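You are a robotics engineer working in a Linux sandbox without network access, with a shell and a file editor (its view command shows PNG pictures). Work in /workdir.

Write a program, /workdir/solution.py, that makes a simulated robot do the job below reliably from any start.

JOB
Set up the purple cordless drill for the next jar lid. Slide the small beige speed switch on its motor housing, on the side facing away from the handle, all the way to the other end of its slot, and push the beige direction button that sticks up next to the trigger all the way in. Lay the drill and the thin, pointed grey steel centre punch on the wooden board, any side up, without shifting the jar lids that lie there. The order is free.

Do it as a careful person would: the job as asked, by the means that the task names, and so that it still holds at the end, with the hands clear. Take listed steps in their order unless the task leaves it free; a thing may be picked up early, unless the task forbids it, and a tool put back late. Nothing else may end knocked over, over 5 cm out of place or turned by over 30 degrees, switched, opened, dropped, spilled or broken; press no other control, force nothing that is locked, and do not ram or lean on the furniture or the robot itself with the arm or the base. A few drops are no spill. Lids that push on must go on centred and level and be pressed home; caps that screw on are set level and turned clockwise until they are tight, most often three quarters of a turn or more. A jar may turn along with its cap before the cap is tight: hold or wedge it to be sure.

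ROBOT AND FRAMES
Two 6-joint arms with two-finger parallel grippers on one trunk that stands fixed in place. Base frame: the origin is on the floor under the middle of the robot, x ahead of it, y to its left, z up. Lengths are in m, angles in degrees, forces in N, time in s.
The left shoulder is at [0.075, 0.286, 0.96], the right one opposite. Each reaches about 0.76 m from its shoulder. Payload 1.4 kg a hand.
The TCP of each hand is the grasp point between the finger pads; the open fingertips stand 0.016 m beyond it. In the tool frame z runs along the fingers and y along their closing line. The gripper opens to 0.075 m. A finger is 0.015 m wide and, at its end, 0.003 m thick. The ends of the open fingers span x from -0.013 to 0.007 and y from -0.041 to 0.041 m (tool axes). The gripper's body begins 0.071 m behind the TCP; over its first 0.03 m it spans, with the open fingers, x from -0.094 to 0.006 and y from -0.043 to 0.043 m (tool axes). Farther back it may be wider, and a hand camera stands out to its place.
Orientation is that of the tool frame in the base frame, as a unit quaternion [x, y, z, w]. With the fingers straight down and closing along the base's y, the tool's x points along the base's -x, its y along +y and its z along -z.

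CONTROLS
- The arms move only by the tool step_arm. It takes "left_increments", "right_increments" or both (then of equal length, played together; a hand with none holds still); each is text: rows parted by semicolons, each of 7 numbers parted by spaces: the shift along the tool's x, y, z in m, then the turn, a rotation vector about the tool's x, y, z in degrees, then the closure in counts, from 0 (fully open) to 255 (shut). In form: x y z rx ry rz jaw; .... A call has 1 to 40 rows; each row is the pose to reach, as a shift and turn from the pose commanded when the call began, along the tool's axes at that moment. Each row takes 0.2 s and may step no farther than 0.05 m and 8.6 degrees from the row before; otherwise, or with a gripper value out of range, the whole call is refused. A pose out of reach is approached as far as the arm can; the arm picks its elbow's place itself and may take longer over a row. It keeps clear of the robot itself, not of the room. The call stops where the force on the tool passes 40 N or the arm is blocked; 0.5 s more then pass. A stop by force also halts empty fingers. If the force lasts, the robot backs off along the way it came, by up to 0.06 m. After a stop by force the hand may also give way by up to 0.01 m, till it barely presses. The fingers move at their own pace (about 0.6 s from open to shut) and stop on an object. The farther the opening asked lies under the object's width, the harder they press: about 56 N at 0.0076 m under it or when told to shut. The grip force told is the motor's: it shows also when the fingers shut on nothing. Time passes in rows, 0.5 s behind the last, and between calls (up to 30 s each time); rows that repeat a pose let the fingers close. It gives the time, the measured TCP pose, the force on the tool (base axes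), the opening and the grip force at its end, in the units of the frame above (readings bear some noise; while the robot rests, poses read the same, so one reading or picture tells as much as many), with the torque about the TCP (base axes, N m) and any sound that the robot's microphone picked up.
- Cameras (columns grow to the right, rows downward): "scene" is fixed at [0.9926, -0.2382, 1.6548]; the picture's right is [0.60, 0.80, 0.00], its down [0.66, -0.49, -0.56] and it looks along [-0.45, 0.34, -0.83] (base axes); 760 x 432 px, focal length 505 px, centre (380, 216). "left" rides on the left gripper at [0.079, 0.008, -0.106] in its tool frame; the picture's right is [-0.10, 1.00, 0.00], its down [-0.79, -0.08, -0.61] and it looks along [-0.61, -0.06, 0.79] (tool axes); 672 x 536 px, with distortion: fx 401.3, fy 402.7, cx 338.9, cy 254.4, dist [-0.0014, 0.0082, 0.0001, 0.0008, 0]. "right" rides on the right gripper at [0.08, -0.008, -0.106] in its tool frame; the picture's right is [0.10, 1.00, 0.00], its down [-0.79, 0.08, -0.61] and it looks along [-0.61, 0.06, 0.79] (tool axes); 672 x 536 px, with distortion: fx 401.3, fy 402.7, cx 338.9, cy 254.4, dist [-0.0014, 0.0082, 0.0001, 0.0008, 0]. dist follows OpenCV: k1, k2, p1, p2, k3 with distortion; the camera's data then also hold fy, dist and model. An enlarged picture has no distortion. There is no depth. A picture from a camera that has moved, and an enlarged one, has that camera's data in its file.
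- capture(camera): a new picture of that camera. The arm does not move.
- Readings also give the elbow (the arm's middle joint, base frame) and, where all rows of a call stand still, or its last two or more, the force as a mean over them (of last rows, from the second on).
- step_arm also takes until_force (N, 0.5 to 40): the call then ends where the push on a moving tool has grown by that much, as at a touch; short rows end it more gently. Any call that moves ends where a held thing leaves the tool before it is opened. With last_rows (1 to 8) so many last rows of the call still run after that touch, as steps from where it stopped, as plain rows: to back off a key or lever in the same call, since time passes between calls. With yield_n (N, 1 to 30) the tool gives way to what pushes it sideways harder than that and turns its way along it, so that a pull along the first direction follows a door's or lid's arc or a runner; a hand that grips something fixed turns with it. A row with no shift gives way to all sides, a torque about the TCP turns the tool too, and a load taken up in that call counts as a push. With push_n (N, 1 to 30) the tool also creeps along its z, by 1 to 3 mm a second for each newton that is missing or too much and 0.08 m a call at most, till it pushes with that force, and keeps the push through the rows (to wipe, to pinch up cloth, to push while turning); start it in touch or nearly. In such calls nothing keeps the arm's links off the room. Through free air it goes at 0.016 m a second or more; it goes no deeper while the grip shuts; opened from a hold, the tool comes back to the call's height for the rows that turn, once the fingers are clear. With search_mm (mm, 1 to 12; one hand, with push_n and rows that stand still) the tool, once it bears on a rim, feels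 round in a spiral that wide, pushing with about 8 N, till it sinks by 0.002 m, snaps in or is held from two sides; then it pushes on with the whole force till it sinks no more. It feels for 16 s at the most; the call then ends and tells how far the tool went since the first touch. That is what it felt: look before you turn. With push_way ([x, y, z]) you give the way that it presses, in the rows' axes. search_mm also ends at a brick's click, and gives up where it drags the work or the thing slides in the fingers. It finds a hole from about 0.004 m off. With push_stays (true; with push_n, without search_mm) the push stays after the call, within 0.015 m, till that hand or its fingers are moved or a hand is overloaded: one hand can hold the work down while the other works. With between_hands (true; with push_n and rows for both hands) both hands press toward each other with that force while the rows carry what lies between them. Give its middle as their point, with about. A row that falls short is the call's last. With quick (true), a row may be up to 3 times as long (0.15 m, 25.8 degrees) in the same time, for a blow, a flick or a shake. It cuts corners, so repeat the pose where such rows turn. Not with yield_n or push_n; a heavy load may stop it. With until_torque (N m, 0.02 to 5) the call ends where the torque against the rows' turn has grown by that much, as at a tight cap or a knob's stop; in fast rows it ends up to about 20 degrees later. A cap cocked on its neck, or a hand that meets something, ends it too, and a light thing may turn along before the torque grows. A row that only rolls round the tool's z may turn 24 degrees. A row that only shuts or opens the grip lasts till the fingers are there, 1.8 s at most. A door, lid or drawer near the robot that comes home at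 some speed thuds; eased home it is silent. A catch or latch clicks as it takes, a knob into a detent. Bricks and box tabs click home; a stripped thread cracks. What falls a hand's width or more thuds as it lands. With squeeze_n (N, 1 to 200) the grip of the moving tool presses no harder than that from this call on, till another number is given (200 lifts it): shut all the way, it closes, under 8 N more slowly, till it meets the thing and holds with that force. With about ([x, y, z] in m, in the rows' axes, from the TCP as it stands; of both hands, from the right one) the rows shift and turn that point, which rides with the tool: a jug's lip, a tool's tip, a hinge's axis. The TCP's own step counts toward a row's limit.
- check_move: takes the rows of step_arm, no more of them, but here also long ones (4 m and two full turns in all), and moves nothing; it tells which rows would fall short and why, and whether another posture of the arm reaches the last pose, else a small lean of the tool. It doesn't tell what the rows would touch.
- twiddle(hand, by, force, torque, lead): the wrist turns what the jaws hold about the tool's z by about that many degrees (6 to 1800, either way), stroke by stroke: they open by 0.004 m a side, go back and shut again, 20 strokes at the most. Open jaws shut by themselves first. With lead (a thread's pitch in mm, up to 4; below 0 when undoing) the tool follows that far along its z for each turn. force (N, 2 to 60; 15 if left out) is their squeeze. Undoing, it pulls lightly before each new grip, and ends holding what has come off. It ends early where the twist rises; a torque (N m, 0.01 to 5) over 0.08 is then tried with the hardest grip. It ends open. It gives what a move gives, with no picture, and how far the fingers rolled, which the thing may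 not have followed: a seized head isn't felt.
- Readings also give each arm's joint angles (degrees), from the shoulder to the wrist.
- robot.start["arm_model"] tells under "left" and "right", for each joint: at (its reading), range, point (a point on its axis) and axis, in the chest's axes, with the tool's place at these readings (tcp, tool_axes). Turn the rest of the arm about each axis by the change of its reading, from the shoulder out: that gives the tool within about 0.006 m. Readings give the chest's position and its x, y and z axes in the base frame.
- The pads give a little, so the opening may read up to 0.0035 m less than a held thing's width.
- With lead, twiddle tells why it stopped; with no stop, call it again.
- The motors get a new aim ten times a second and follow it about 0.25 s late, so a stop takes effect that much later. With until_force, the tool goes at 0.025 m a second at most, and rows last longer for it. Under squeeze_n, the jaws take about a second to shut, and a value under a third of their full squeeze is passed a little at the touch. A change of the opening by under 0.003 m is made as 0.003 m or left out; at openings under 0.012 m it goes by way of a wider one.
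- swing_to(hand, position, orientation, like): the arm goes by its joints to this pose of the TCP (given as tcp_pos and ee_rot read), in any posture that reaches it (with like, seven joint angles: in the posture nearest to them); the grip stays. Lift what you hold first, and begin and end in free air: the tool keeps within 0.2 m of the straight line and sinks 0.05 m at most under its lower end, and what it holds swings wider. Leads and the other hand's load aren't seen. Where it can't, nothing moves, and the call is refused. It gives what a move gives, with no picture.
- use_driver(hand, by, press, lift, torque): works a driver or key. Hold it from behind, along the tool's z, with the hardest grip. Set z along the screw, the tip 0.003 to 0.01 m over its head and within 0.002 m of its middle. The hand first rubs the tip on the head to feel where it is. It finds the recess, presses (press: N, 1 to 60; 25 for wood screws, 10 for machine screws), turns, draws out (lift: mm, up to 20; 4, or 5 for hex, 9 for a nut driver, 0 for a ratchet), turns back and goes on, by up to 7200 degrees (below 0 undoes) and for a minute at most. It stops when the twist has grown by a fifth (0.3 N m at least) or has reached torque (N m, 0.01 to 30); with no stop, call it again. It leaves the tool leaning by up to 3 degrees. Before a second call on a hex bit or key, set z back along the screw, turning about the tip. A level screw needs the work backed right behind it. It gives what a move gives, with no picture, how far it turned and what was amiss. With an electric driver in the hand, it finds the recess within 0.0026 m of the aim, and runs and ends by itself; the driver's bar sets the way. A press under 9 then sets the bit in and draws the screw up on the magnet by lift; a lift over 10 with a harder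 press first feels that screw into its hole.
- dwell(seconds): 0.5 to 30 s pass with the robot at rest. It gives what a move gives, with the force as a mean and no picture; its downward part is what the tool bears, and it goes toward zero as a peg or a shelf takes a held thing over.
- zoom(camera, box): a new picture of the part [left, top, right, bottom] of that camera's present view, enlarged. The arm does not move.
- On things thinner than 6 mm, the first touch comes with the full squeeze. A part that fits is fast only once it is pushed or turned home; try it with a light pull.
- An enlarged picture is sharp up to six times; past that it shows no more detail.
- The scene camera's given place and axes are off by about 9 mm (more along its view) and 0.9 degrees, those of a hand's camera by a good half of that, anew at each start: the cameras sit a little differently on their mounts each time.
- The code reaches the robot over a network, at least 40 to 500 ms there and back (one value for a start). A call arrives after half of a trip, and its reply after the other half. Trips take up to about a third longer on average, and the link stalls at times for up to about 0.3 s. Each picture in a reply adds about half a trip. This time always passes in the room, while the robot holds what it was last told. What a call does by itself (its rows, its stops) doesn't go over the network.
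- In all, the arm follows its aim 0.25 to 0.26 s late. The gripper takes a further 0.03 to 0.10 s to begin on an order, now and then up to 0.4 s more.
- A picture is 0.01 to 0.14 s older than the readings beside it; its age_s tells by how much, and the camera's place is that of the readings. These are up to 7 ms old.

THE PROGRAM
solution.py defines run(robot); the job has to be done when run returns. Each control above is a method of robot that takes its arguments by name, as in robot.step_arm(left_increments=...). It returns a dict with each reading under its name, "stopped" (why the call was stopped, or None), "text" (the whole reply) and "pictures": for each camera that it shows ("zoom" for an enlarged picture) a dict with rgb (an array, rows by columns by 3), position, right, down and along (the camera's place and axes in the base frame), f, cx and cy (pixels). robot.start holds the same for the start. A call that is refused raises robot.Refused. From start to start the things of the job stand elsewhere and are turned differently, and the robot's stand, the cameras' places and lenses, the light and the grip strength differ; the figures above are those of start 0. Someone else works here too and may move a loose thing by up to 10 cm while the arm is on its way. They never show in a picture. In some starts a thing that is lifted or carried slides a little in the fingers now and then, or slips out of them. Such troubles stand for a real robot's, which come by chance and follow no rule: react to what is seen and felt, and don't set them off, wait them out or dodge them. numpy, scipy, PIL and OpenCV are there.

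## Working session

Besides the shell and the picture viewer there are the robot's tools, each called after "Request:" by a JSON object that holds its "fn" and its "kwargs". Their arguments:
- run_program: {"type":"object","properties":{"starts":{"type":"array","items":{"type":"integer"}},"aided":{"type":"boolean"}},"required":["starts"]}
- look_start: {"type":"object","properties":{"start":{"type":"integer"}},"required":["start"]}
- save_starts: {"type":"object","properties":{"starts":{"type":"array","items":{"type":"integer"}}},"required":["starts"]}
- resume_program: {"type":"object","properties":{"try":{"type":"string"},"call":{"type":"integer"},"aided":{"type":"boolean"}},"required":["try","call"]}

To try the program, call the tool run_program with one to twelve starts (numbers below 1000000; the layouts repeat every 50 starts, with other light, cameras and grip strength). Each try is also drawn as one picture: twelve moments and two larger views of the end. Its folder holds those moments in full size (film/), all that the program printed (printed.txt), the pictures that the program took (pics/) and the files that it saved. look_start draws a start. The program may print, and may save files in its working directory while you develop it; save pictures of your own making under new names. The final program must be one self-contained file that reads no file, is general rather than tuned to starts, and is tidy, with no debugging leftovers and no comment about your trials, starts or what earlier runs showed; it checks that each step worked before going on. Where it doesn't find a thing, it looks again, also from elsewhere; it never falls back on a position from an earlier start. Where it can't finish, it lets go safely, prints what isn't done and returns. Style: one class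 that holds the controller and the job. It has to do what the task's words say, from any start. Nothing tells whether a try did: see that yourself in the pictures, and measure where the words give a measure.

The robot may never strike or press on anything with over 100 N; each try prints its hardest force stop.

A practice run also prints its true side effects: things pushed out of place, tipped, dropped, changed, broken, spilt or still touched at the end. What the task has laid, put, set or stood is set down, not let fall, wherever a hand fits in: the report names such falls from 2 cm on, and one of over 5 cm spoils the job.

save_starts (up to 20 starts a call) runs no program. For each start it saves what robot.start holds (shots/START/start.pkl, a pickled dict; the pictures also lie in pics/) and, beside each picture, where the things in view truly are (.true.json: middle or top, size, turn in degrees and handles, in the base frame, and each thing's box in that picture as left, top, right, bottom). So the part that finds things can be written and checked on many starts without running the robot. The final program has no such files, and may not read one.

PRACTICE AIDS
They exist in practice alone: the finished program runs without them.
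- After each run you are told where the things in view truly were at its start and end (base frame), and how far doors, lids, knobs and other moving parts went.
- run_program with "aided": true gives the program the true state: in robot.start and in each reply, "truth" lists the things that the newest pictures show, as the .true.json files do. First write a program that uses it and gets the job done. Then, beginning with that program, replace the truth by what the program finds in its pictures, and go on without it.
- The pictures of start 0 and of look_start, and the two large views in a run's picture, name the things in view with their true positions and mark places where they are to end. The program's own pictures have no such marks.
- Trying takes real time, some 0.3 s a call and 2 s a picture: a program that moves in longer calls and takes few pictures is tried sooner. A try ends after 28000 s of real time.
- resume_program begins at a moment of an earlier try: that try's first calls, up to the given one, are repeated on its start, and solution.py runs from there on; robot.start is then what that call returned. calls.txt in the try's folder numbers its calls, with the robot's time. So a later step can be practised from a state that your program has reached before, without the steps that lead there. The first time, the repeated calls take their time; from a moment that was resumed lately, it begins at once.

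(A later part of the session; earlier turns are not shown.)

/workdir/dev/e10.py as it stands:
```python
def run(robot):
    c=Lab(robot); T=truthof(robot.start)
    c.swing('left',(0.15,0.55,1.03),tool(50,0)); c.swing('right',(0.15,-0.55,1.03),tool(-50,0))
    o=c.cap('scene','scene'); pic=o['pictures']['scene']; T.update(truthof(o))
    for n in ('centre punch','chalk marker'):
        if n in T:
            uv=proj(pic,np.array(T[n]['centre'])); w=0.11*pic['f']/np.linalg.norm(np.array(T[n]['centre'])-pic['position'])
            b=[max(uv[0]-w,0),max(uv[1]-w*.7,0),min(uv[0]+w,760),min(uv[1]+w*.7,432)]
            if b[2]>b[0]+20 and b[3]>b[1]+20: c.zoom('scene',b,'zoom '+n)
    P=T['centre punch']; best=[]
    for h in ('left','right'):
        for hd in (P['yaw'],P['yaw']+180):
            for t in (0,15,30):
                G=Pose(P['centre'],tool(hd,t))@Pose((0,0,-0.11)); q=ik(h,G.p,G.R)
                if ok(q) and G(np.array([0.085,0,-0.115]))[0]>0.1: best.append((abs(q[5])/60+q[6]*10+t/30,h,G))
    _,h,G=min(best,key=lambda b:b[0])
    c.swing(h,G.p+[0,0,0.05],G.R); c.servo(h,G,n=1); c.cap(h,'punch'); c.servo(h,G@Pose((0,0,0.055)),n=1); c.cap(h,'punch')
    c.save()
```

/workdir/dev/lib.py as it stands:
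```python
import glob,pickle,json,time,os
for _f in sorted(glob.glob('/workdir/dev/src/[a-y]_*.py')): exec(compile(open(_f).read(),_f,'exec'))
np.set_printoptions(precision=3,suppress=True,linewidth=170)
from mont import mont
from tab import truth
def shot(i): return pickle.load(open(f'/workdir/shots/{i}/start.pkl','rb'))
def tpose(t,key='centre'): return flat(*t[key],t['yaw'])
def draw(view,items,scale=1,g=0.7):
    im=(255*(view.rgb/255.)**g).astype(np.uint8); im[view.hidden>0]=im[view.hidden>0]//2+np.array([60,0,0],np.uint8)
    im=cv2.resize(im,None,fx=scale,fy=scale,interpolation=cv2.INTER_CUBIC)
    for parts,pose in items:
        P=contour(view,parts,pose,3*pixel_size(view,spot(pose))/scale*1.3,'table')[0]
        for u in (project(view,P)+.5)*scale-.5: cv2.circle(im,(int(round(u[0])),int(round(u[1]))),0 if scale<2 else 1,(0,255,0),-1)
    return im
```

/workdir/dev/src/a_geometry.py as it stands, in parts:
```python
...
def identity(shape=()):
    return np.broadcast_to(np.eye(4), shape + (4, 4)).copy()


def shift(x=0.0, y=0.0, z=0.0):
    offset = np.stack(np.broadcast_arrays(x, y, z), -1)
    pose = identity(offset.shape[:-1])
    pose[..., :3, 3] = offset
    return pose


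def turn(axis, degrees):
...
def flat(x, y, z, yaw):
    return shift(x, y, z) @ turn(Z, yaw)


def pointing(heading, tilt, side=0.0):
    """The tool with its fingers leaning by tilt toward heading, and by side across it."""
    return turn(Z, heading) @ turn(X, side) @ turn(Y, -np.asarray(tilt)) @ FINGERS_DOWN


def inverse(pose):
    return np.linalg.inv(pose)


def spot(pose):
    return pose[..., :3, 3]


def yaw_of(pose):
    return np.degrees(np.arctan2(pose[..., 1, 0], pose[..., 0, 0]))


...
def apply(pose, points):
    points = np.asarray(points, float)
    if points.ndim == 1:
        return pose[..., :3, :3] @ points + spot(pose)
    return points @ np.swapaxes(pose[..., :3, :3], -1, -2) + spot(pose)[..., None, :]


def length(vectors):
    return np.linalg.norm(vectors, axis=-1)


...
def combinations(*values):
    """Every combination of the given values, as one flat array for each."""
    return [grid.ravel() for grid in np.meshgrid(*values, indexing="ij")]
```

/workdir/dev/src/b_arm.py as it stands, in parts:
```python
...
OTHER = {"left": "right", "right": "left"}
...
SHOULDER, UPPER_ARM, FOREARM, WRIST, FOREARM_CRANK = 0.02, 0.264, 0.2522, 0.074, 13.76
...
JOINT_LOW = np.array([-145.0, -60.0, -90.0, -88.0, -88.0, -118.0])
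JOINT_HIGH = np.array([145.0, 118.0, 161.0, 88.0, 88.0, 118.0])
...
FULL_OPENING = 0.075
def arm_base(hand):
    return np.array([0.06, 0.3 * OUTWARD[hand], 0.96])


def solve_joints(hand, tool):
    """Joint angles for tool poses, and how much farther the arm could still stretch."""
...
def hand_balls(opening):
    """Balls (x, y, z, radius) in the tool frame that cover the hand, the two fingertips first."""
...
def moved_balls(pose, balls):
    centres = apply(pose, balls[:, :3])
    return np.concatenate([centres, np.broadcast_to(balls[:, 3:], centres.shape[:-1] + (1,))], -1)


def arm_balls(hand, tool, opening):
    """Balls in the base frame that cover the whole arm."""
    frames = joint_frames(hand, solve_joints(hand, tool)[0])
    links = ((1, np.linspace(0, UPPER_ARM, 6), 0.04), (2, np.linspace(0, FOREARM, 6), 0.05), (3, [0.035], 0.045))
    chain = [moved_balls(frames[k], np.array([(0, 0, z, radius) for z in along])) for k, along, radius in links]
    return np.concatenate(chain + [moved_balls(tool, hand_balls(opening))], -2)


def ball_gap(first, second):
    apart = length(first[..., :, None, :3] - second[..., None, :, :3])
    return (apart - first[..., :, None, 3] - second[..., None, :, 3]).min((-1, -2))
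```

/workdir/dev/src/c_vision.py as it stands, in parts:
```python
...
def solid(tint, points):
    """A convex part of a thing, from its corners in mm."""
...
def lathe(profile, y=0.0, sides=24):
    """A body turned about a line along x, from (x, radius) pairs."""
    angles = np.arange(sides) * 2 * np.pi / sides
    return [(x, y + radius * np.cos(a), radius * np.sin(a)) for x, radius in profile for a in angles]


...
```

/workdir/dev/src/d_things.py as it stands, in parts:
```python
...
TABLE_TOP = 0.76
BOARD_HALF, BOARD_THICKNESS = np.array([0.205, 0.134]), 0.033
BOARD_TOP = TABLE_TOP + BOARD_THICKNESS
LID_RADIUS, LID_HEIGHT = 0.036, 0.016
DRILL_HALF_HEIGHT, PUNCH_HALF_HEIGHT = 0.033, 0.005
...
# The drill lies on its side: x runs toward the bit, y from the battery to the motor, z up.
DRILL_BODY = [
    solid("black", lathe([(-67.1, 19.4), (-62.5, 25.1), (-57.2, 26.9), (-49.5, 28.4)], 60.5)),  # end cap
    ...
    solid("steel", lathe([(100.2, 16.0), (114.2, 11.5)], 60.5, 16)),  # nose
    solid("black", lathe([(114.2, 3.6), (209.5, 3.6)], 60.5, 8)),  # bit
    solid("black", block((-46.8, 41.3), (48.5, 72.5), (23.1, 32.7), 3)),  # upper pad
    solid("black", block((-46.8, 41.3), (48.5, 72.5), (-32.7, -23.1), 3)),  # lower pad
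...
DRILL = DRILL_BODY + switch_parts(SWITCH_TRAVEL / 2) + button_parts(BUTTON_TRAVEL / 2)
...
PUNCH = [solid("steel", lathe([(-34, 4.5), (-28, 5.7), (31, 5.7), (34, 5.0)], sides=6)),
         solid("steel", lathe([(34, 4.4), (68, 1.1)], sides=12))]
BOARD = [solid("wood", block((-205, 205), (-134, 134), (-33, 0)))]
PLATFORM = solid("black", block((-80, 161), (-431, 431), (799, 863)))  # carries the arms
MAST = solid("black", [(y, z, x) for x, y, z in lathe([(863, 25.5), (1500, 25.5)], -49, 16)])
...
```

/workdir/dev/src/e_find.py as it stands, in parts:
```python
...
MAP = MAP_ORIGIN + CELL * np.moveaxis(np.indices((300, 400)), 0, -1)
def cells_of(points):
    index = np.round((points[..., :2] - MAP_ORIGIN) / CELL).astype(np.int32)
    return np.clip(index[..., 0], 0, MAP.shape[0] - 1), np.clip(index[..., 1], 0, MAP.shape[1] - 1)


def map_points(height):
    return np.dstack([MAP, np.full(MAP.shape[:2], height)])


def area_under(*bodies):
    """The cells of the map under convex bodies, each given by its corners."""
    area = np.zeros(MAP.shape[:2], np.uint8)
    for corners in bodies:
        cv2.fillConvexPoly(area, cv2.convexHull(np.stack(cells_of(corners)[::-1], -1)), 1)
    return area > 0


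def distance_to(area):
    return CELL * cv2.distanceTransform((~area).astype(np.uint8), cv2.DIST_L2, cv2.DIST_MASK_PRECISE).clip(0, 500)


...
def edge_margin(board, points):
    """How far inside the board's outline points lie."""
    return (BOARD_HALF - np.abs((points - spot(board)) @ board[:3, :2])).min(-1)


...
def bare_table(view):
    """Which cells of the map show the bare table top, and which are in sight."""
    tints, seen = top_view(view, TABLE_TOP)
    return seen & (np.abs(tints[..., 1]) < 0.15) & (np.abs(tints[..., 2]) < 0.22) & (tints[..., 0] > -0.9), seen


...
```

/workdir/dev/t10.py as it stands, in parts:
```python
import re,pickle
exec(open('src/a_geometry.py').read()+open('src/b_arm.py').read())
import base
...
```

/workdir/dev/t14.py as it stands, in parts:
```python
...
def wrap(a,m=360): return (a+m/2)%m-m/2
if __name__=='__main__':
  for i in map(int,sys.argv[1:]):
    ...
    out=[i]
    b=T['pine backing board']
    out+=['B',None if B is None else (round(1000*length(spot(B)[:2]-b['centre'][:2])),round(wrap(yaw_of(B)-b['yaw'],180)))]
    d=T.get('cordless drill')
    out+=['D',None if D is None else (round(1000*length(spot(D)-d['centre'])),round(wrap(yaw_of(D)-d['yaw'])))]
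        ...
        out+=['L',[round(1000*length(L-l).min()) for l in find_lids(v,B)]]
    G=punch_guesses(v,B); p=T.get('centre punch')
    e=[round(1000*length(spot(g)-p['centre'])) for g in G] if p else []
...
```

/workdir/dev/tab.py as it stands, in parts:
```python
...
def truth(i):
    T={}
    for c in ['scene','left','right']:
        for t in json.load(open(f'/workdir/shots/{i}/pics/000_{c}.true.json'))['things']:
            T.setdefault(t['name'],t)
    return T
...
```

View /workdir/view/maps.png

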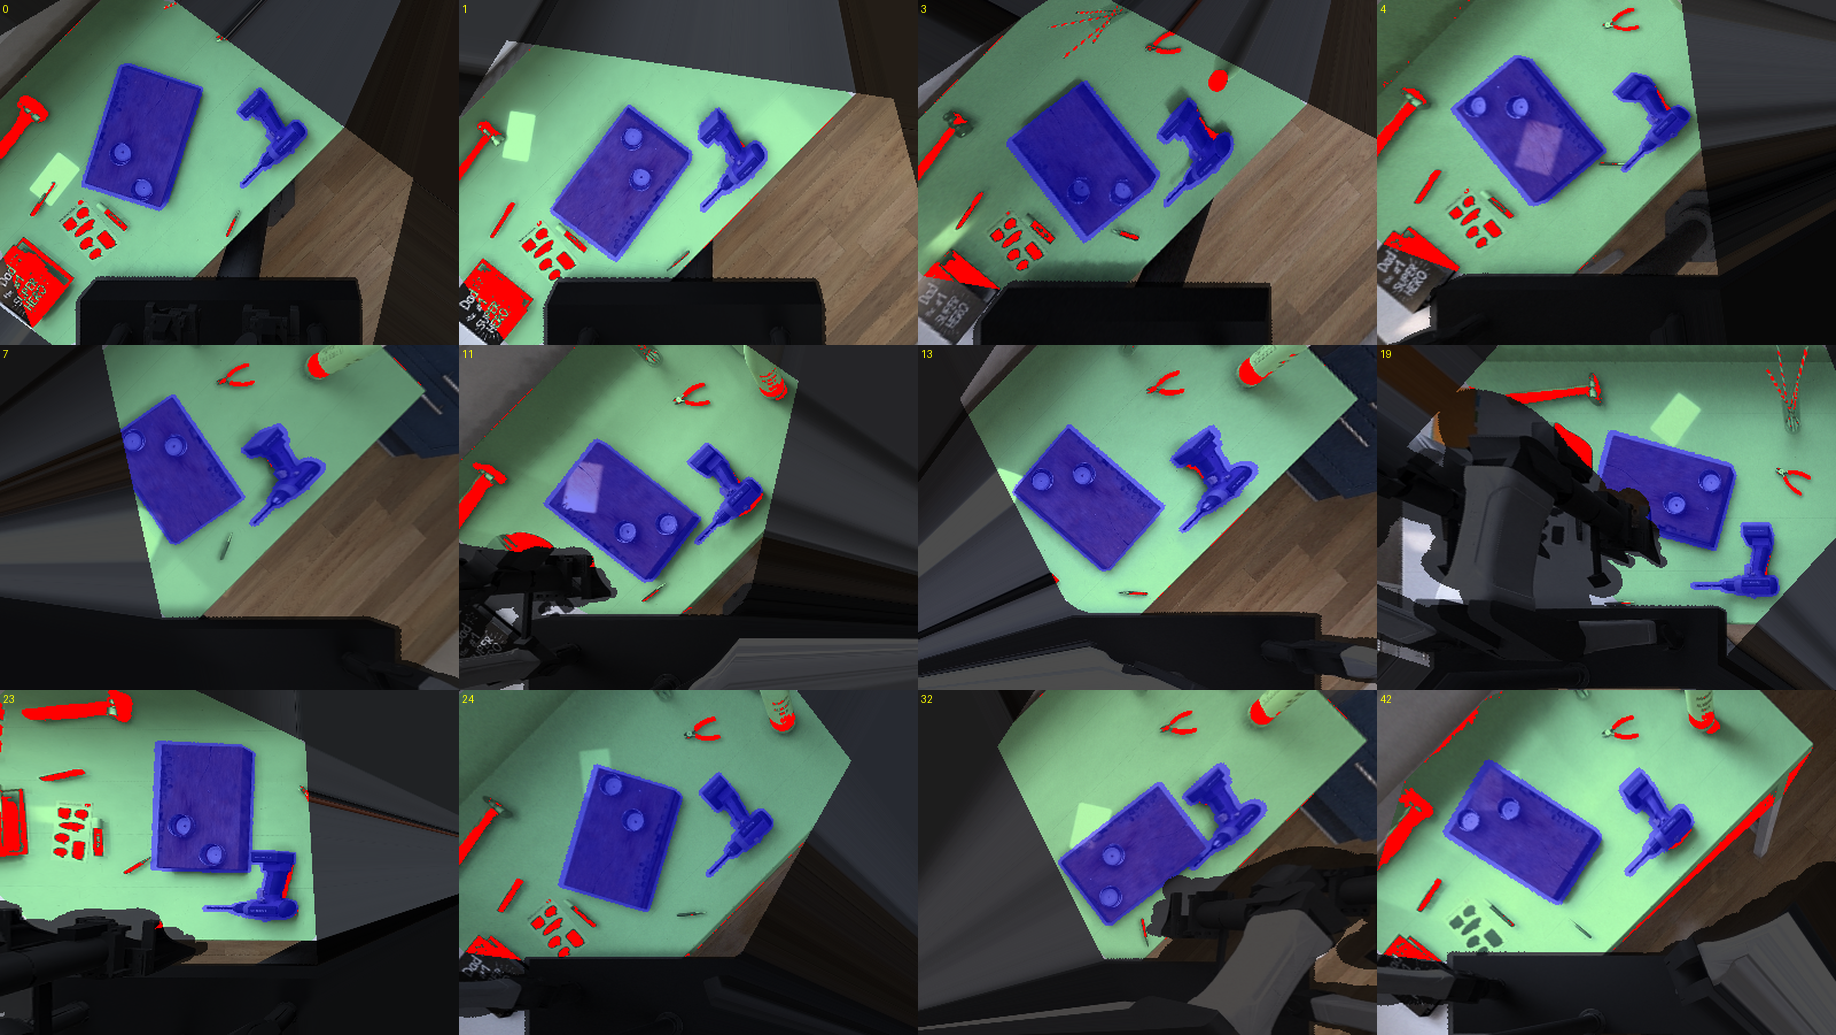

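```bash
cd /workdir/dev; python3 - <<'E'
s=open('src/b_arm.py').read()
i=s.index("    links = ((1, np.linspace"); j=s.index("    return np.concatenate(chain")
s=s[:i]+'''    upper_arm = [(0, 0, UPPER_ARM * share, 0.04) for share in np.linspace(0, 1, 6)]
    forearm = [(0.055 * (share - 1), 0, FOREARM * share, 0.043) for share in np.linspace(0.1, 1, 6)]
    wrist = [(0, 0, 0.035, 0.04), (-0.06, 0, WRIST, 0.04)]
    chain = [moved_balls(frame, np.array(balls)) for frame, balls in zip(frames[1:], (upper_arm, forearm, wrist))]
'''+s[j:]
open('src/b_arm.py','w').write(s)
s=open('src/e_find.py').read()
s=s.replace('''    return seen & (np.abs(tints[..., 1]) < 0.15) & (np.abs(tints[..., 2]) < 0.22) & (tints[..., 0] > -0.9), seen
''','''    brightness, purple, warmth = np.moveaxis(tints, -1, 0)
    bright = (brightness > -1.0) & (brightness > ndimage.grey_closing(brightness, 13) - 0.45)
    return seen & bright & (np.abs(purple) < 0.15) & (np.abs(warmth) < 0.22), seen
''')
open('src/e_find.py','w').write(s)
E
cat > src/f_plan.py <<'E'
# ---------------------------------------------------------------------------------- ways to handle them

STANDOFF = 0.1  # a hand lines up this far back along its fingers
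FINGERTIP = np.array([0.0, 0.0, 0.016])
HANDLE_YAW = 78.0


def make_grip(point, heading, pinch, tilts, costs, hanging, side=0.0):
    """A way to hold a thing: the fingers' pinch lies on its point.

    The thing can pivot about the closing line, so it may be taken and set down at any of the tilts.
    In the air it hangs as if it had been taken at the tilt called hanging.
    """
    return SimpleNamespace(point=np.array(point), heading=heading, pinch=np.array(pinch), side=side,
                           tilts=np.array(tilts, float), costs=np.array(costs, float), hanging=hanging)


def tool_of(grip, stance):
    """The tool's pose for a stance: the pinch's x, y and z, the heading and the tilt."""
    x, y, z, heading, tilt = np.moveaxis(np.asarray(stance), -1, 0)
    return shift(x, y, z) @ pointing(heading, tilt, grip.side) @ shift(*-grip.pinch)


def stance_of(grip, pose, tilt):
    return np.r_[apply(pose, grip.point), yaw_of(pose) + grip.heading, tilt]


def tool_on(grip, tilt):
    """The tool's pose in the frame of the thing that it grips."""
    return tool_of(grip, stance_of(grip, identity(), tilt))


def on_handle(along):
    return apply(flat(-0.0035, 0.0007, 0, HANDLE_YAW), [along, 0, 0])


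def pressing_tools():
    """Poses of the shut fingers on top of the direction button, in the drill's frame, and their costs."""
    heading, tilt = combinations(np.arange(0, 360, 45), (0, 10, 20))
    aim = shift(0.0064, 0.0278 - 0.0016 * np.abs(np.sin(np.radians(heading))), 0.0257)
    return aim @ pointing(heading, tilt) @ shift(-0.0002 * tilt, 0, -FINGERTIP[2]), tilt / 15


def sliding_tools(way):
    """Poses in the drill's frame with the fingers' sloped edge on the housing, to push the switch that way along x."""
    swing, lean = combinations((0, -15, 15), (0, -15, 15))
    aim = shift(0.0097 - 0.0235 * way, 0.0885, 0)
    return aim @ pointing(swing - 90, 40, lean) @ shift(0.0123, 0, -0.0082), (np.abs(swing) + np.abs(lean)) / 12


DRILL_THING = SimpleNamespace(
    name="drill", parts=DRILL, half_height=DRILL_HALF_HEIGHT, weight=10.5, mass_centre=np.array([0.015, 0.01, 0]),
    opening=FULL_OPENING, held_width=(0.034, 0.048), middle=np.zeros(3), droop=10.0, check_lift=0.0,
    feet=np.array([(-40, 60, 0), (35, 60, 0), (-40, -102, 0), (28, -102, 0)]) / 1000,
    balls=np.array([(-40, 60, 0, 31), (0, 60, 0, 33), (40, 60, 0, 30), (85, 60, 0, 19), (0, 5, 0, 26), (-12, -40, 0, 25),
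                    (-24, -100, 0, 34), (12, -100, 0, 34)] + [(x, 60, 0, 8) for x in range(115, 210, 15)]) / 1000,
    grips=[make_grip(on_handle(-0.032), HANDLE_YAW - 180, (-0.006, 0, 0.001), (0, 10, 20, 30, 38, 45, 50),
                     (0, 0, 0.3, 0.8, 1.5, 2.5, 4), hanging=-8),
           make_grip(on_handle(-0.023), HANDLE_YAW, (-0.005, 0, 0.002), (20, 28, 35, 42), (1.2, 0.5, 0, 0.3), hanging=52)])
PUNCH_THING = SimpleNamespace(
    name="punch", parts=PUNCH, half_height=PUNCH_HALF_HEIGHT, weight=0.5, mass_centre=np.zeros(3),
    opening=0.036, held_width=(0.005, 0.016), middle=np.array([0.017, 0, 0]), droop=0.0, check_lift=0.014,
    feet=np.array([(-34, 0, 0), (60, 0, 0)]) / 1000,
    balls=np.array([(x, 0, 0, 7) for x in range(-28, 65, 15)]) / 1000,
    grips=[make_grip((0.003, 0, -PUNCH_HALF_HEIGHT), heading, FINGERTIP + (0.006 * np.sign(tilt), 0, 0), [tilt],
                     [abs(tilt) / 25 + (side / 12)**2], tilt, side)
           for heading, tilt, side in zip(*combinations((0, 180), (-22, -10, 0, 15, 30), (0, -12, 12, -24, 24)))])

# ----------------------------------------------------------------------------------------------- planning

HOPELESS = 60.0  # the cost from which a plan isn't tried
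CARRY_COST = 3.0


def risk(slack, scale):
    """The cost of having only so much room to spare."""
    return 3 * np.exp(np.minimum(-slack / scale, 3)) + 15 * (slack < 0)


def prism(area, top, bottom=0.0, pad=0.0):
    return SimpleNamespace(distance=distance_to(area), top=top, bottom=bottom, pad=pad)


def discs(centres, radius):
    return np.any([length(MAP - np.asarray(centre)[:2]) < radius for centre in centres] + [MAP[..., 0] > np.inf], 0)


def footprint(parts, pose):
    return area_under(*(apply(pose, part.corners) for part in parts))


def obstacles_in(scene):
    """Everything that a hand or a carried thing could hit, as named upright prisms."""
    drill, punch = scene.poses["drill"], scene.poses["punch"]
    return {"table": prism(np.ones(MAP.shape[:2], bool), TABLE_TOP),
            "clutter": prism(scene.clutter, TABLE_TOP + 0.022),
            "board": prism(footprint(BOARD, scene.board), BOARD_TOP),
            "lids": prism(discs(scene.lids, LID_RADIUS), BOARD_TOP + LID_HEIGHT, pad=0.008),
            "platform": prism(area_under(PLATFORM.corners), PLATFORM.corners[:, 2].max(), pad=0.012,
                              bottom=PLATFORM.corners[:, 2].min()),
            "posts": prism(discs([arm_base(hand) for hand in HANDS] + [MAST.corners.mean(0)], 0.055), 2.0, BOARD_TOP),
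            "drill": prism(footprint([part for part in DRILL if part is not BIT], drill), drill[2, 3] + DRILL_HALF_HEIGHT),
            "drill bit": prism(footprint([BIT], drill), drill[2, 3] + 0.004),
            "punch": prism(footprint(PUNCH, punch), punch[2, 3] + PUNCH_HALF_HEIGHT)}


def all_but(scene, thing):
    return [obstacle for name, obstacle in scene.obstacles.items() if not name.startswith(thing.name)]


def above(obstacles, level):
    return [obstacle for obstacle in obstacles if obstacle.top > level + 0.002]


def clearance(obstacles, balls, from_above=False):
    """The least gap between sets of balls and obstacles, in space or as seen from above."""
    cells, z = cells_of(balls), balls[..., 2]
    gap = np.full(z.shape, np.inf)
    for obstacle in obstacles:
        rise = 0 if from_above else np.maximum(np.maximum(z - obstacle.top, obstacle.bottom - z), 0)
        gap = np.minimum(gap, np.hypot(obstacle.distance[cells], rise) - obstacle.pad)
    return (gap - balls[..., 3]).min(-1)


def reach_risk(hand, tools):
    joints, stretch = solve_joints(hand, tools)
    room = np.minimum(joints - JOINT_LOW, JOINT_HIGH - joints).min(-1)
    return risk(stretch - 0.002, 0.008) + risk(room - 1, 5) + HOPELESS * ((stretch < 0) | (room < 0))


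def approach_risk(scene, hand, tools, opening, obstacles, lift=0.0):
    """The cost of bringing a hand to poses along its fingers. Poses where it has failed cost more."""
    back = tools @ shift(z=-STANDOFF)
    total = np.maximum(reach_risk(hand, tools), reach_risk(hand, back))
    open_ = total < HOPELESS
    balls = hand_balls(opening)
    stages = (shift(z=lift) @ tools[open_], tools[open_] @ shift(z=-STANDOFF / 2), back[open_])
    total[open_] += risk(np.min([clearance(obstacles, moved_balls(stage, balls)) for stage in stages], 0), 0.01)
    for failed in scene.failures[hand]:
        apart = length(spot(tools) - spot(failed)) / 0.05 + length(tools[..., :3, 2] - failed[:3, 2]) / 0.3
        total += 4 * np.exp(-apart - length(tools[..., :3, 0] - failed[:3, 0]))
    return total


def grip_risks(scene, thing, hand, grip, poses):
    """The cost of gripping a thing at each of its poses, with each tilt."""
    tools = poses[..., None, :, :] @ np.array([tool_on(grip, tilt) for tilt in grip.tilts])
    return grip.costs + approach_risk(scene, hand, tools, thing.opening, all_but(scene, thing), thing.check_lift)


def level_under(thing, poses):
    return np.where(poses[..., 2, 3] - thing.half_height > TABLE_TOP + BOARD_THICKNESS / 2, BOARD_TOP, TABLE_TOP)


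def goal_margin(scene, thing, poses):
    """How well inside the middle of the board, toward its end without lids, a thing lies."""
    lids = np.sign(sum(apply(inverse(scene.board), lid)[0] for lid in scene.lids))
    local = apply(inverse(scene.board) @ poses, thing.middle)[..., :2] + (0.05 * lids, 0)
    margin = ((0.13, 0.11) - np.abs(local)).min(-1)
    return np.where(level_under(thing, poses) == BOARD_TOP, margin, -1.0)


def resting_places(scene, thing, level, reserved=()):
    """Poses in which a thing can lie on the table or the board, and what each costs."""
    if level == BOARD_TOP:
        x, y, yaw = combinations(np.arange(-0.18, 0.181, 0.012), np.arange(-0.108, 0.109, 0.012), np.arange(0, 360, 10))
        poses = scene.board @ flat(x, y, thing.half_height, yaw)
    else:
        x, y, yaw = combinations(np.arange(0.24, 0.68, 0.02), np.arange(-0.4, 0.41, 0.02), np.arange(0, 360, 12))
        poses = flat(x, y, level + thing.half_height, yaw)
    support = scene.support[level][cells_of(apply(poses, thing.feet))].min(-1)
    poses, support = poses[support > 0], support[support > 0]
    gap = clearance(above(all_but(scene, thing), level) + list(reserved), moved_balls(poses, thing.balls), True)
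    costs = risk(support, 0.012) + risk(gap - 0.006, 0.012)
    return poses[costs < 10], costs[costs < 10]


def goal_places(scene, thing, reserved=()):
    poses, costs = resting_places(scene, thing, BOARD_TOP, reserved)
    costs = costs + risk(goal_margin(scene, thing, poses) - 0.012, 0.01)
    return poses[costs < 12], costs[costs < 12]


def hanging_poses(thing, grip, tools):
    """How a thing hangs in the fingers at these tool poses: level across, and with its front end drooping."""
    pivot = flat(*grip.point, HANDLE_YAW)
    droop = pivot @ turn(X, [0.0, thing.droop]) @ inverse(pivot)
    return (tools @ inverse(tool_on(grip, grip.hanging)))[..., None, :, :] @ droop


def plan_route(scene, thing, hand, grip, first, last):
    """The lowest safe way to carry a thing from one stance to another: its cost and four stances."""
    first, last = first.copy(), last.copy()
    for stance in (first, last):
        bearing = np.degrees(np.arctan2(*(stance[:2] - arm_base(hand)[:2])[::-1]))
        stance[3] = bearing + (stance[3] - bearing + 180) % 360 - 180
    lift, lead, swing = combinations(np.arange(0.03, 0.15, 0.012), (0, 0.15, 0.3), (0, 0.5, 1))
    risen = first + lead[:, None] * (last - first)
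    risen[:, 4] += swing * (grip.tilts[np.abs(grip.tilts - grip.hanging).argmin()] - risen[:, 4])
    over = np.tile(last, (len(lift), 1))
    risen[:, 2] = over[:, 2] = max(first[2], last[2]) + lift
    corners = np.stack(np.broadcast_arrays(first, risen, over, last), 1)
    levels = [stance[2] - grip.point[2] - thing.half_height for stance in (first, last)]
    obstacles = all_but(scene, thing)
    legs = ((np.linspace(0.25, 0.75, 3), above(obstacles, levels[0] + 0.004), 0.008),
            (np.linspace(0, 1, 11), obstacles, 0.012), (np.array([0.5]), above(obstacles, levels[1] + 0.004), 0.008))
    total = 12 * lift + 3 * lead + 0.2 * swing
    reach = np.zeros(len(lift))
    for leg, (shares, near, scale) in enumerate(legs):
        tools = tool_of(grip, corners[:, leg, None] + shares[:, None] * np.diff(corners, axis=1)[:, leg, None])
        load = moved_balls(hanging_poses(thing, grip, tools), thing.balls)
        gap = np.minimum(clearance(near, load).min(-1), clearance(near, moved_balls(tools, hand_balls(thing.held_width[1]))))
        over_lids = clearance([scene.obstacles["lids"]], load, True).min((1, 2)) < 0
        total = total + risk(gap.min(1), scale) + 0.1 * thing.weight * over_lids
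        reach = np.maximum(reach, reach_risk(hand, tools).max(1))
    total = total + reach
    return total.min(), corners[total.argmin()]


def carry_options(scene, thing, start, goals):
    """For each hand and grip that can take a thing at start: the cost of setting it down at each goal."""
    options = []
    for hand in HANDS:
        for grip in thing.grips:
            taking = grip_risks(scene, thing, hand, grip, start)
            if taking.min() < HOPELESS:
                options.append(SimpleNamespace(thing=thing, hand=hand, grip=grip, start=start, cost=taking.min(),
                                               take_tilt=grip.tilts[taking.argmin()]))
    options = sorted(options, key=lambda option: option.cost)[:16]
    for option in options:
        setting = grip_risks(scene, thing, option.hand, option.grip, goals)
        option.costs, option.set_tilts = CARRY_COST + option.cost + setting.min(-1), option.grip.tilts[setting.argmin(-1)]
    return options


def with_route(scene, option, goals, index):
    """The whole carry of an option to one of its goals."""
    grip, tilt = option.grip, option.set_tilts[index]
    cost, route = plan_route(scene, option.thing, option.hand, grip, stance_of(grip, option.start, option.take_tilt),
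                             stance_of(grip, goals[index], tilt))
    return SimpleNamespace(thing=option.thing, hand=option.hand, grip=grip, start=option.start, goal=goals[index],
                           take_tilt=option.take_tilt, route=route, cost=option.costs[index] + cost)


def best_carry(scene, thing, start, goals, goal_costs, tries):
    """The best carry of a thing to any of the goals, with the goal's cost counted in; None if there is none."""
    ranked = [(option.costs[index] + goal_costs[index], option, index) for option in carry_options(scene, thing, start, goals)
              for index in np.argsort(option.costs + goal_costs)[:3 * tries:3]]
    best = None
    for least, option, index in sorted(ranked, key=lambda item: item[0])[:2 * tries]:
        if least < (HOPELESS if best is None else best.cost):
            carry = with_route(scene, option, goals, index)
            carry.cost += goal_costs[index]
            if carry.cost < (HOPELESS if best is None else best.cost):
                best = carry
    return best


def press_risks(scene, hand, drills):
    tools, costs = pressing_tools()
    return costs + approach_risk(scene, hand, drills[..., None, :, :] @ tools, 0.0, all_but(scene, DRILL_THING))


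def slide_risks(scene, hand, drills, way):
    tools, costs = sliding_tools(way)
    return costs + np.maximum(*(approach_risk(scene, hand, drills[..., None, :, :] @ shift(x=way * past) @ tools, 0.0,
                                              all_but(scene, DRILL_THING)) for past in (0.0, 0.04)))


def hold_risks(scene, hand, drills):
    return grip_risks(scene, DRILL_THING, hand, DRILL_THING.grips[1], drills)


def plan_press(scene, drill):
    costs = np.array([press_risks(scene, hand, drill) for hand in HANDS])
    hand, index = np.unravel_index(costs.argmin(), costs.shape)
    return SimpleNamespace(hand=HANDS[hand], tool=pressing_tools()[0][index], cost=costs.min())


def plan_slide(scene, drill, way):
    """Which hand holds the drill down, and how, while the other slides the switch."""
    plans = []
    grip = DRILL_THING.grips[1]
    holds, slides = np.array([tool_on(grip, tilt) for tilt in grip.tilts]), sliding_tools(way)[0]
    for hand in HANDS:
        holder = arm_balls(OTHER[hand], drill @ holds, DRILL_THING.held_width[1])[:, None]
        gap = np.minimum(*(ball_gap(holder, arm_balls(hand, drill @ slides @ shift(z=-back), 0.0)) for back in (0, STANDOFF)))
        costs = hold_risks(scene, OTHER[hand], drill)[:, None] + slide_risks(scene, hand, drill, way) + risk(gap - 0.015, 0.015)
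        hold, slide = np.unravel_index(costs.argmin(), costs.shape)
        plans.append(SimpleNamespace(hand=hand, hold_tilt=grip.tilts[hold], index=slide, tool=slides[slide], cost=costs.min()))
    return min(plans, key=lambda plan: plan.cost)


def plan_drill(scene, press, slide_way):
    """Where to work on the drill and where to leave it.

    The plan's first is the carry to the work spot and its last the carry from there to the board;
    either is None if it isn't needed. press and slide_way tell what work is left.
    """
    thing, start = DRILL_THING, scene.poses["drill"]
    goals, goal_costs = goal_places(scene, thing)
    table, table_costs = resting_places(scene, thing, TABLE_TOP)
    board, board_costs = resting_places(scene, thing, BOARD_TOP)
    spots = np.concatenate([start[None], table, board[::3]])
    options = carry_options(scene, thing, start, spots)
    arriving = np.min([option.costs for option in options] + [np.full(len(spots), np.inf)], 0)
    resting = np.r_[0, table_costs, board_costs[::3]]
    costs = np.r_[0, arriving[1:]] + resting
    staying = np.where(goal_margin(scene, thing, spots) > 0.008, risk(goal_margin(scene, thing, spots), 0.008), np.inf)

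    def add(more):
        open_ = np.flatnonzero(costs < HOPELESS / 2)
        costs[costs >= HOPELESS / 2] = np.inf
        costs[open_] += more(open_)

    def leaving(index):
        ways = [CARRY_COST + grip_risks(scene, thing, hand, grip, spots[index]).min(-1)
                + (grip_risks(scene, thing, hand, grip, goals).min(-1) + goal_costs).min(initial=np.inf)
                for hand in HANDS for grip in thing.grips]
        return np.minimum(np.min(ways, 0), staying[index])

    if slide_way:
        add(lambda index: np.minimum(*(hold_risks(scene, OTHER[hand], spots[index]).min(-1)
                                       + slide_risks(scene, hand, spots[index], slide_way).min(-1) for hand in HANDS)))
    if press:
        add(lambda index: np.minimum(*(press_risks(scene, hand, spots[index]).min(-1) for hand in HANDS)))
    add(leaving)

    best = SimpleNamespace(cost=2 * HOPELESS)
    for index in [0] + spread_out(spots, costs, 10):
        plan = SimpleNamespace(spot=spots[index], first=None, last=None, cost=resting[index])
        if costs[index] >= best.cost:
            continue
        if index:
            plan.first = min((with_route(scene, option, spots, index) for option in options), key=lambda carry: carry.cost)
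            plan.cost += plan.first.cost
        plan.cost += plan_slide(scene, plan.spot, slide_way).cost if slide_way else 0
        plan.cost += plan_press(scene, plan.spot).cost if press else 0
        last = best_carry(scene, thing, plan.spot, goals, goal_costs, 3)
        if last is not None and last.cost < staying[index]:
            plan.last = last
        plan.cost += plan.last.cost if plan.last else staying[index]
        best = min(best, plan, key=lambda plan: plan.cost)
    if best.cost >= 2 * HOPELESS:
        raise RuntimeError("found no way to handle the drill")
    return best


def spread_out(poses, costs, count):
    """The indices of the cheapest poses that differ from one another."""
    costs, chosen = costs.copy(), []
    while len(chosen) < count and np.isfinite(costs.min()):
        chosen.append(costs.argmin())
        costs[length((poses - poses[chosen[-1]])[:, :3] @ [0.15, 0, 0, 1]) + length(spot(poses - poses[chosen[-1]])) < 0.06] = np.inf
    return chosen


def plan_punch(scene, drill_plan):
    """The carry of the punch to a place on the board that the drill and the hands on it won't need."""
    needed = [drill_plan.spot] + ([drill_plan.last.goal] if drill_plan.last else [])
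    area = np.any([footprint(DRILL, pose) | discs(apply(pose, [on_handle(-0.03), (0.02, 0.09, 0)]), 0.04)
                   for pose in needed if level_under(DRILL_THING, pose) == BOARD_TOP], 0)
    goals, costs = goal_places(scene, PUNCH_THING, [prism(area, BOARD_TOP, pad=0.006)])
    cheapest = np.argsort(costs)[:1500]
    carry = best_carry(scene, PUNCH_THING, scene.poses["punch"], goals[cheapest], costs[cheapest], 4)
    if carry is None:
        raise RuntimeError("found no way to carry the punch")
    return carry


E
python3 - <<'E'
s=open('/workdir/dev/src/d_things.py').read()
s=s.replace('''    solid("black", lathe([(114.2, 3.6), (209.5, 3.6)], 60.5, 8)),  # bit
''','''    BIT,
''').replace("DRILL_BODY = [",'''BIT = solid("black", lathe([(114.2, 3.6), (209.5, 3.6)], 60.5, 8))
DRILL_BODY = [''')
open('/workdir/dev/src/d_things.py','w').write(s)
E
cat > t18.py <<'E'
from t14 import *
def mkscene(i):
    T=truth(i); b=T['pine backing board']; B=flat(*b['centre'][:2],BOARD_TOP,b['yaw']); D=tpose(T['cordless drill']); D[2,3]=0.793
    P=tpose(T['centre punch'])@shift(x=0.017)@turn(Z,180)
    sq=abs(T['cordless drill']['yaw']-90)<1
    # table from the drill: edge 0.155 beyond its centre on the switch side
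    local=(MAP-spot(D)[:2])@D[:2,:2]; table=local[...,1]<0.155
    m=[t for n,t in T.items() if n=='chalk marker']; clutter=np.zeros_like(table)
    for n,t in T.items():
        if ('marker' in n or 'sticker' in n) and 'size' in t:
            h=np.array(t['size'][:2])/2; clutter|=discs([t['centre']],h.max())
    sc=SimpleNamespace(board=B,lids=list(apply(B,[[.065,-.041,0],[.157,.063,0]])),poses={'drill':D,'punch':P},clutter=clutter,failures={h:[] for h in HANDS})
    sc.support={TABLE_TOP:distance_to(~table)-0.03,BOARD_TOP:edge_margin(B,map_points(BOARD_TOP))-0.008}
    sc.obstacles=obstacles_in(sc); sc.table=table
    return sc
def pic(sc,plan,pc):
    im=np.full(MAP.shape[:2]+(3,),60,np.uint8); im[sc.table]=220; im[sc.clutter]=(255,120,120); im[footprint(BOARD,sc.board)]=(170,120,60); im[discs(sc.lids,LID_RADIUS)]=255; im[area_under(PLATFORM.corners)]=0
    im[footprint(DRILL,sc.poses['drill'])]=(150,150,150); im[footprint(PUNCH,sc.poses['punch'])]=0
    if plan:
        im[footprint(DRILL,plan.spot)]=(0,120,255)
        if plan.last: im[footprint(DRILL,plan.last.goal)]=(130,0,200)
    if pc: im[footprint(PUNCH,pc.goal)]=(0,200,0)
    return np.ascontiguousarray(im[40:280,60:340][::-1,::-1])
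def desc(c): return '-' if c is None else f"{c.hand[0]}G{int(c.grip.heading)} t{c.take_tilt:.0f}>{c.route[3,4]:.0f} s{c.grip.side:.0f} up{1000*(c.route[2,2]-c.route[3,2]):.0f} c{c.cost:.1f}"
if __name__=='__main__':
  for i in map(int,sys.argv[1:]):
    sc=mkscene(i); t0=time.time(); keep=sc.obstacles.pop('punch'); plan=pc=None
    try:
        plan=plan_drill(sc,True,-1); t1=time.time(); sc.obstacles['punch']=keep
        sl=plan_slide(sc,plan.spot,-1); pr=plan_press(sc,plan.spot)
        print(i,f'{plan.cost:.1f}','|',desc(plan.first),'| W',spot(plan.spot).round(2),round(yaw_of(plan.spot)),f'| sl {sl.hand[0]}{sl.index} {sl.cost:.1f} pr {pr.cost:.1f} |',desc(plan.last),end=' ')
        pc=plan_punch(sc,plan); print('| P',desc(pc),f'| {t1-t0:.0f}s {time.time()-t1:.0f}s',flush=True)
    except RuntimeError as e: print(i,e,flush=True)
    cv2.imwrite(f'/tmp/plan{i}.png',pic(sc,plan,pc)[...,::-1])
E
python3 t18.py 0 1
```

```text
0 20.8 | rG-102 t45>20 s0 up114 c11.2 | W [0.38 0.06 0.79] -144 | sl r3 2.4 pr 0.3 | lG78 t35>42 s0 up54 c6.6 | P lG0 t15>15 s0 up66 c10.0 | 2s 0s
1 17.8 | rG-102 t30>10 s0 up102 c7.7 | W [0.36 0.   0.79] -144 | sl r3 2.6 pr 0.2 | lG78 t35>35 s0 up102 c6.7 | P lG180 t-10>-10 s0 up42 c10.2 | 1s 0s
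```

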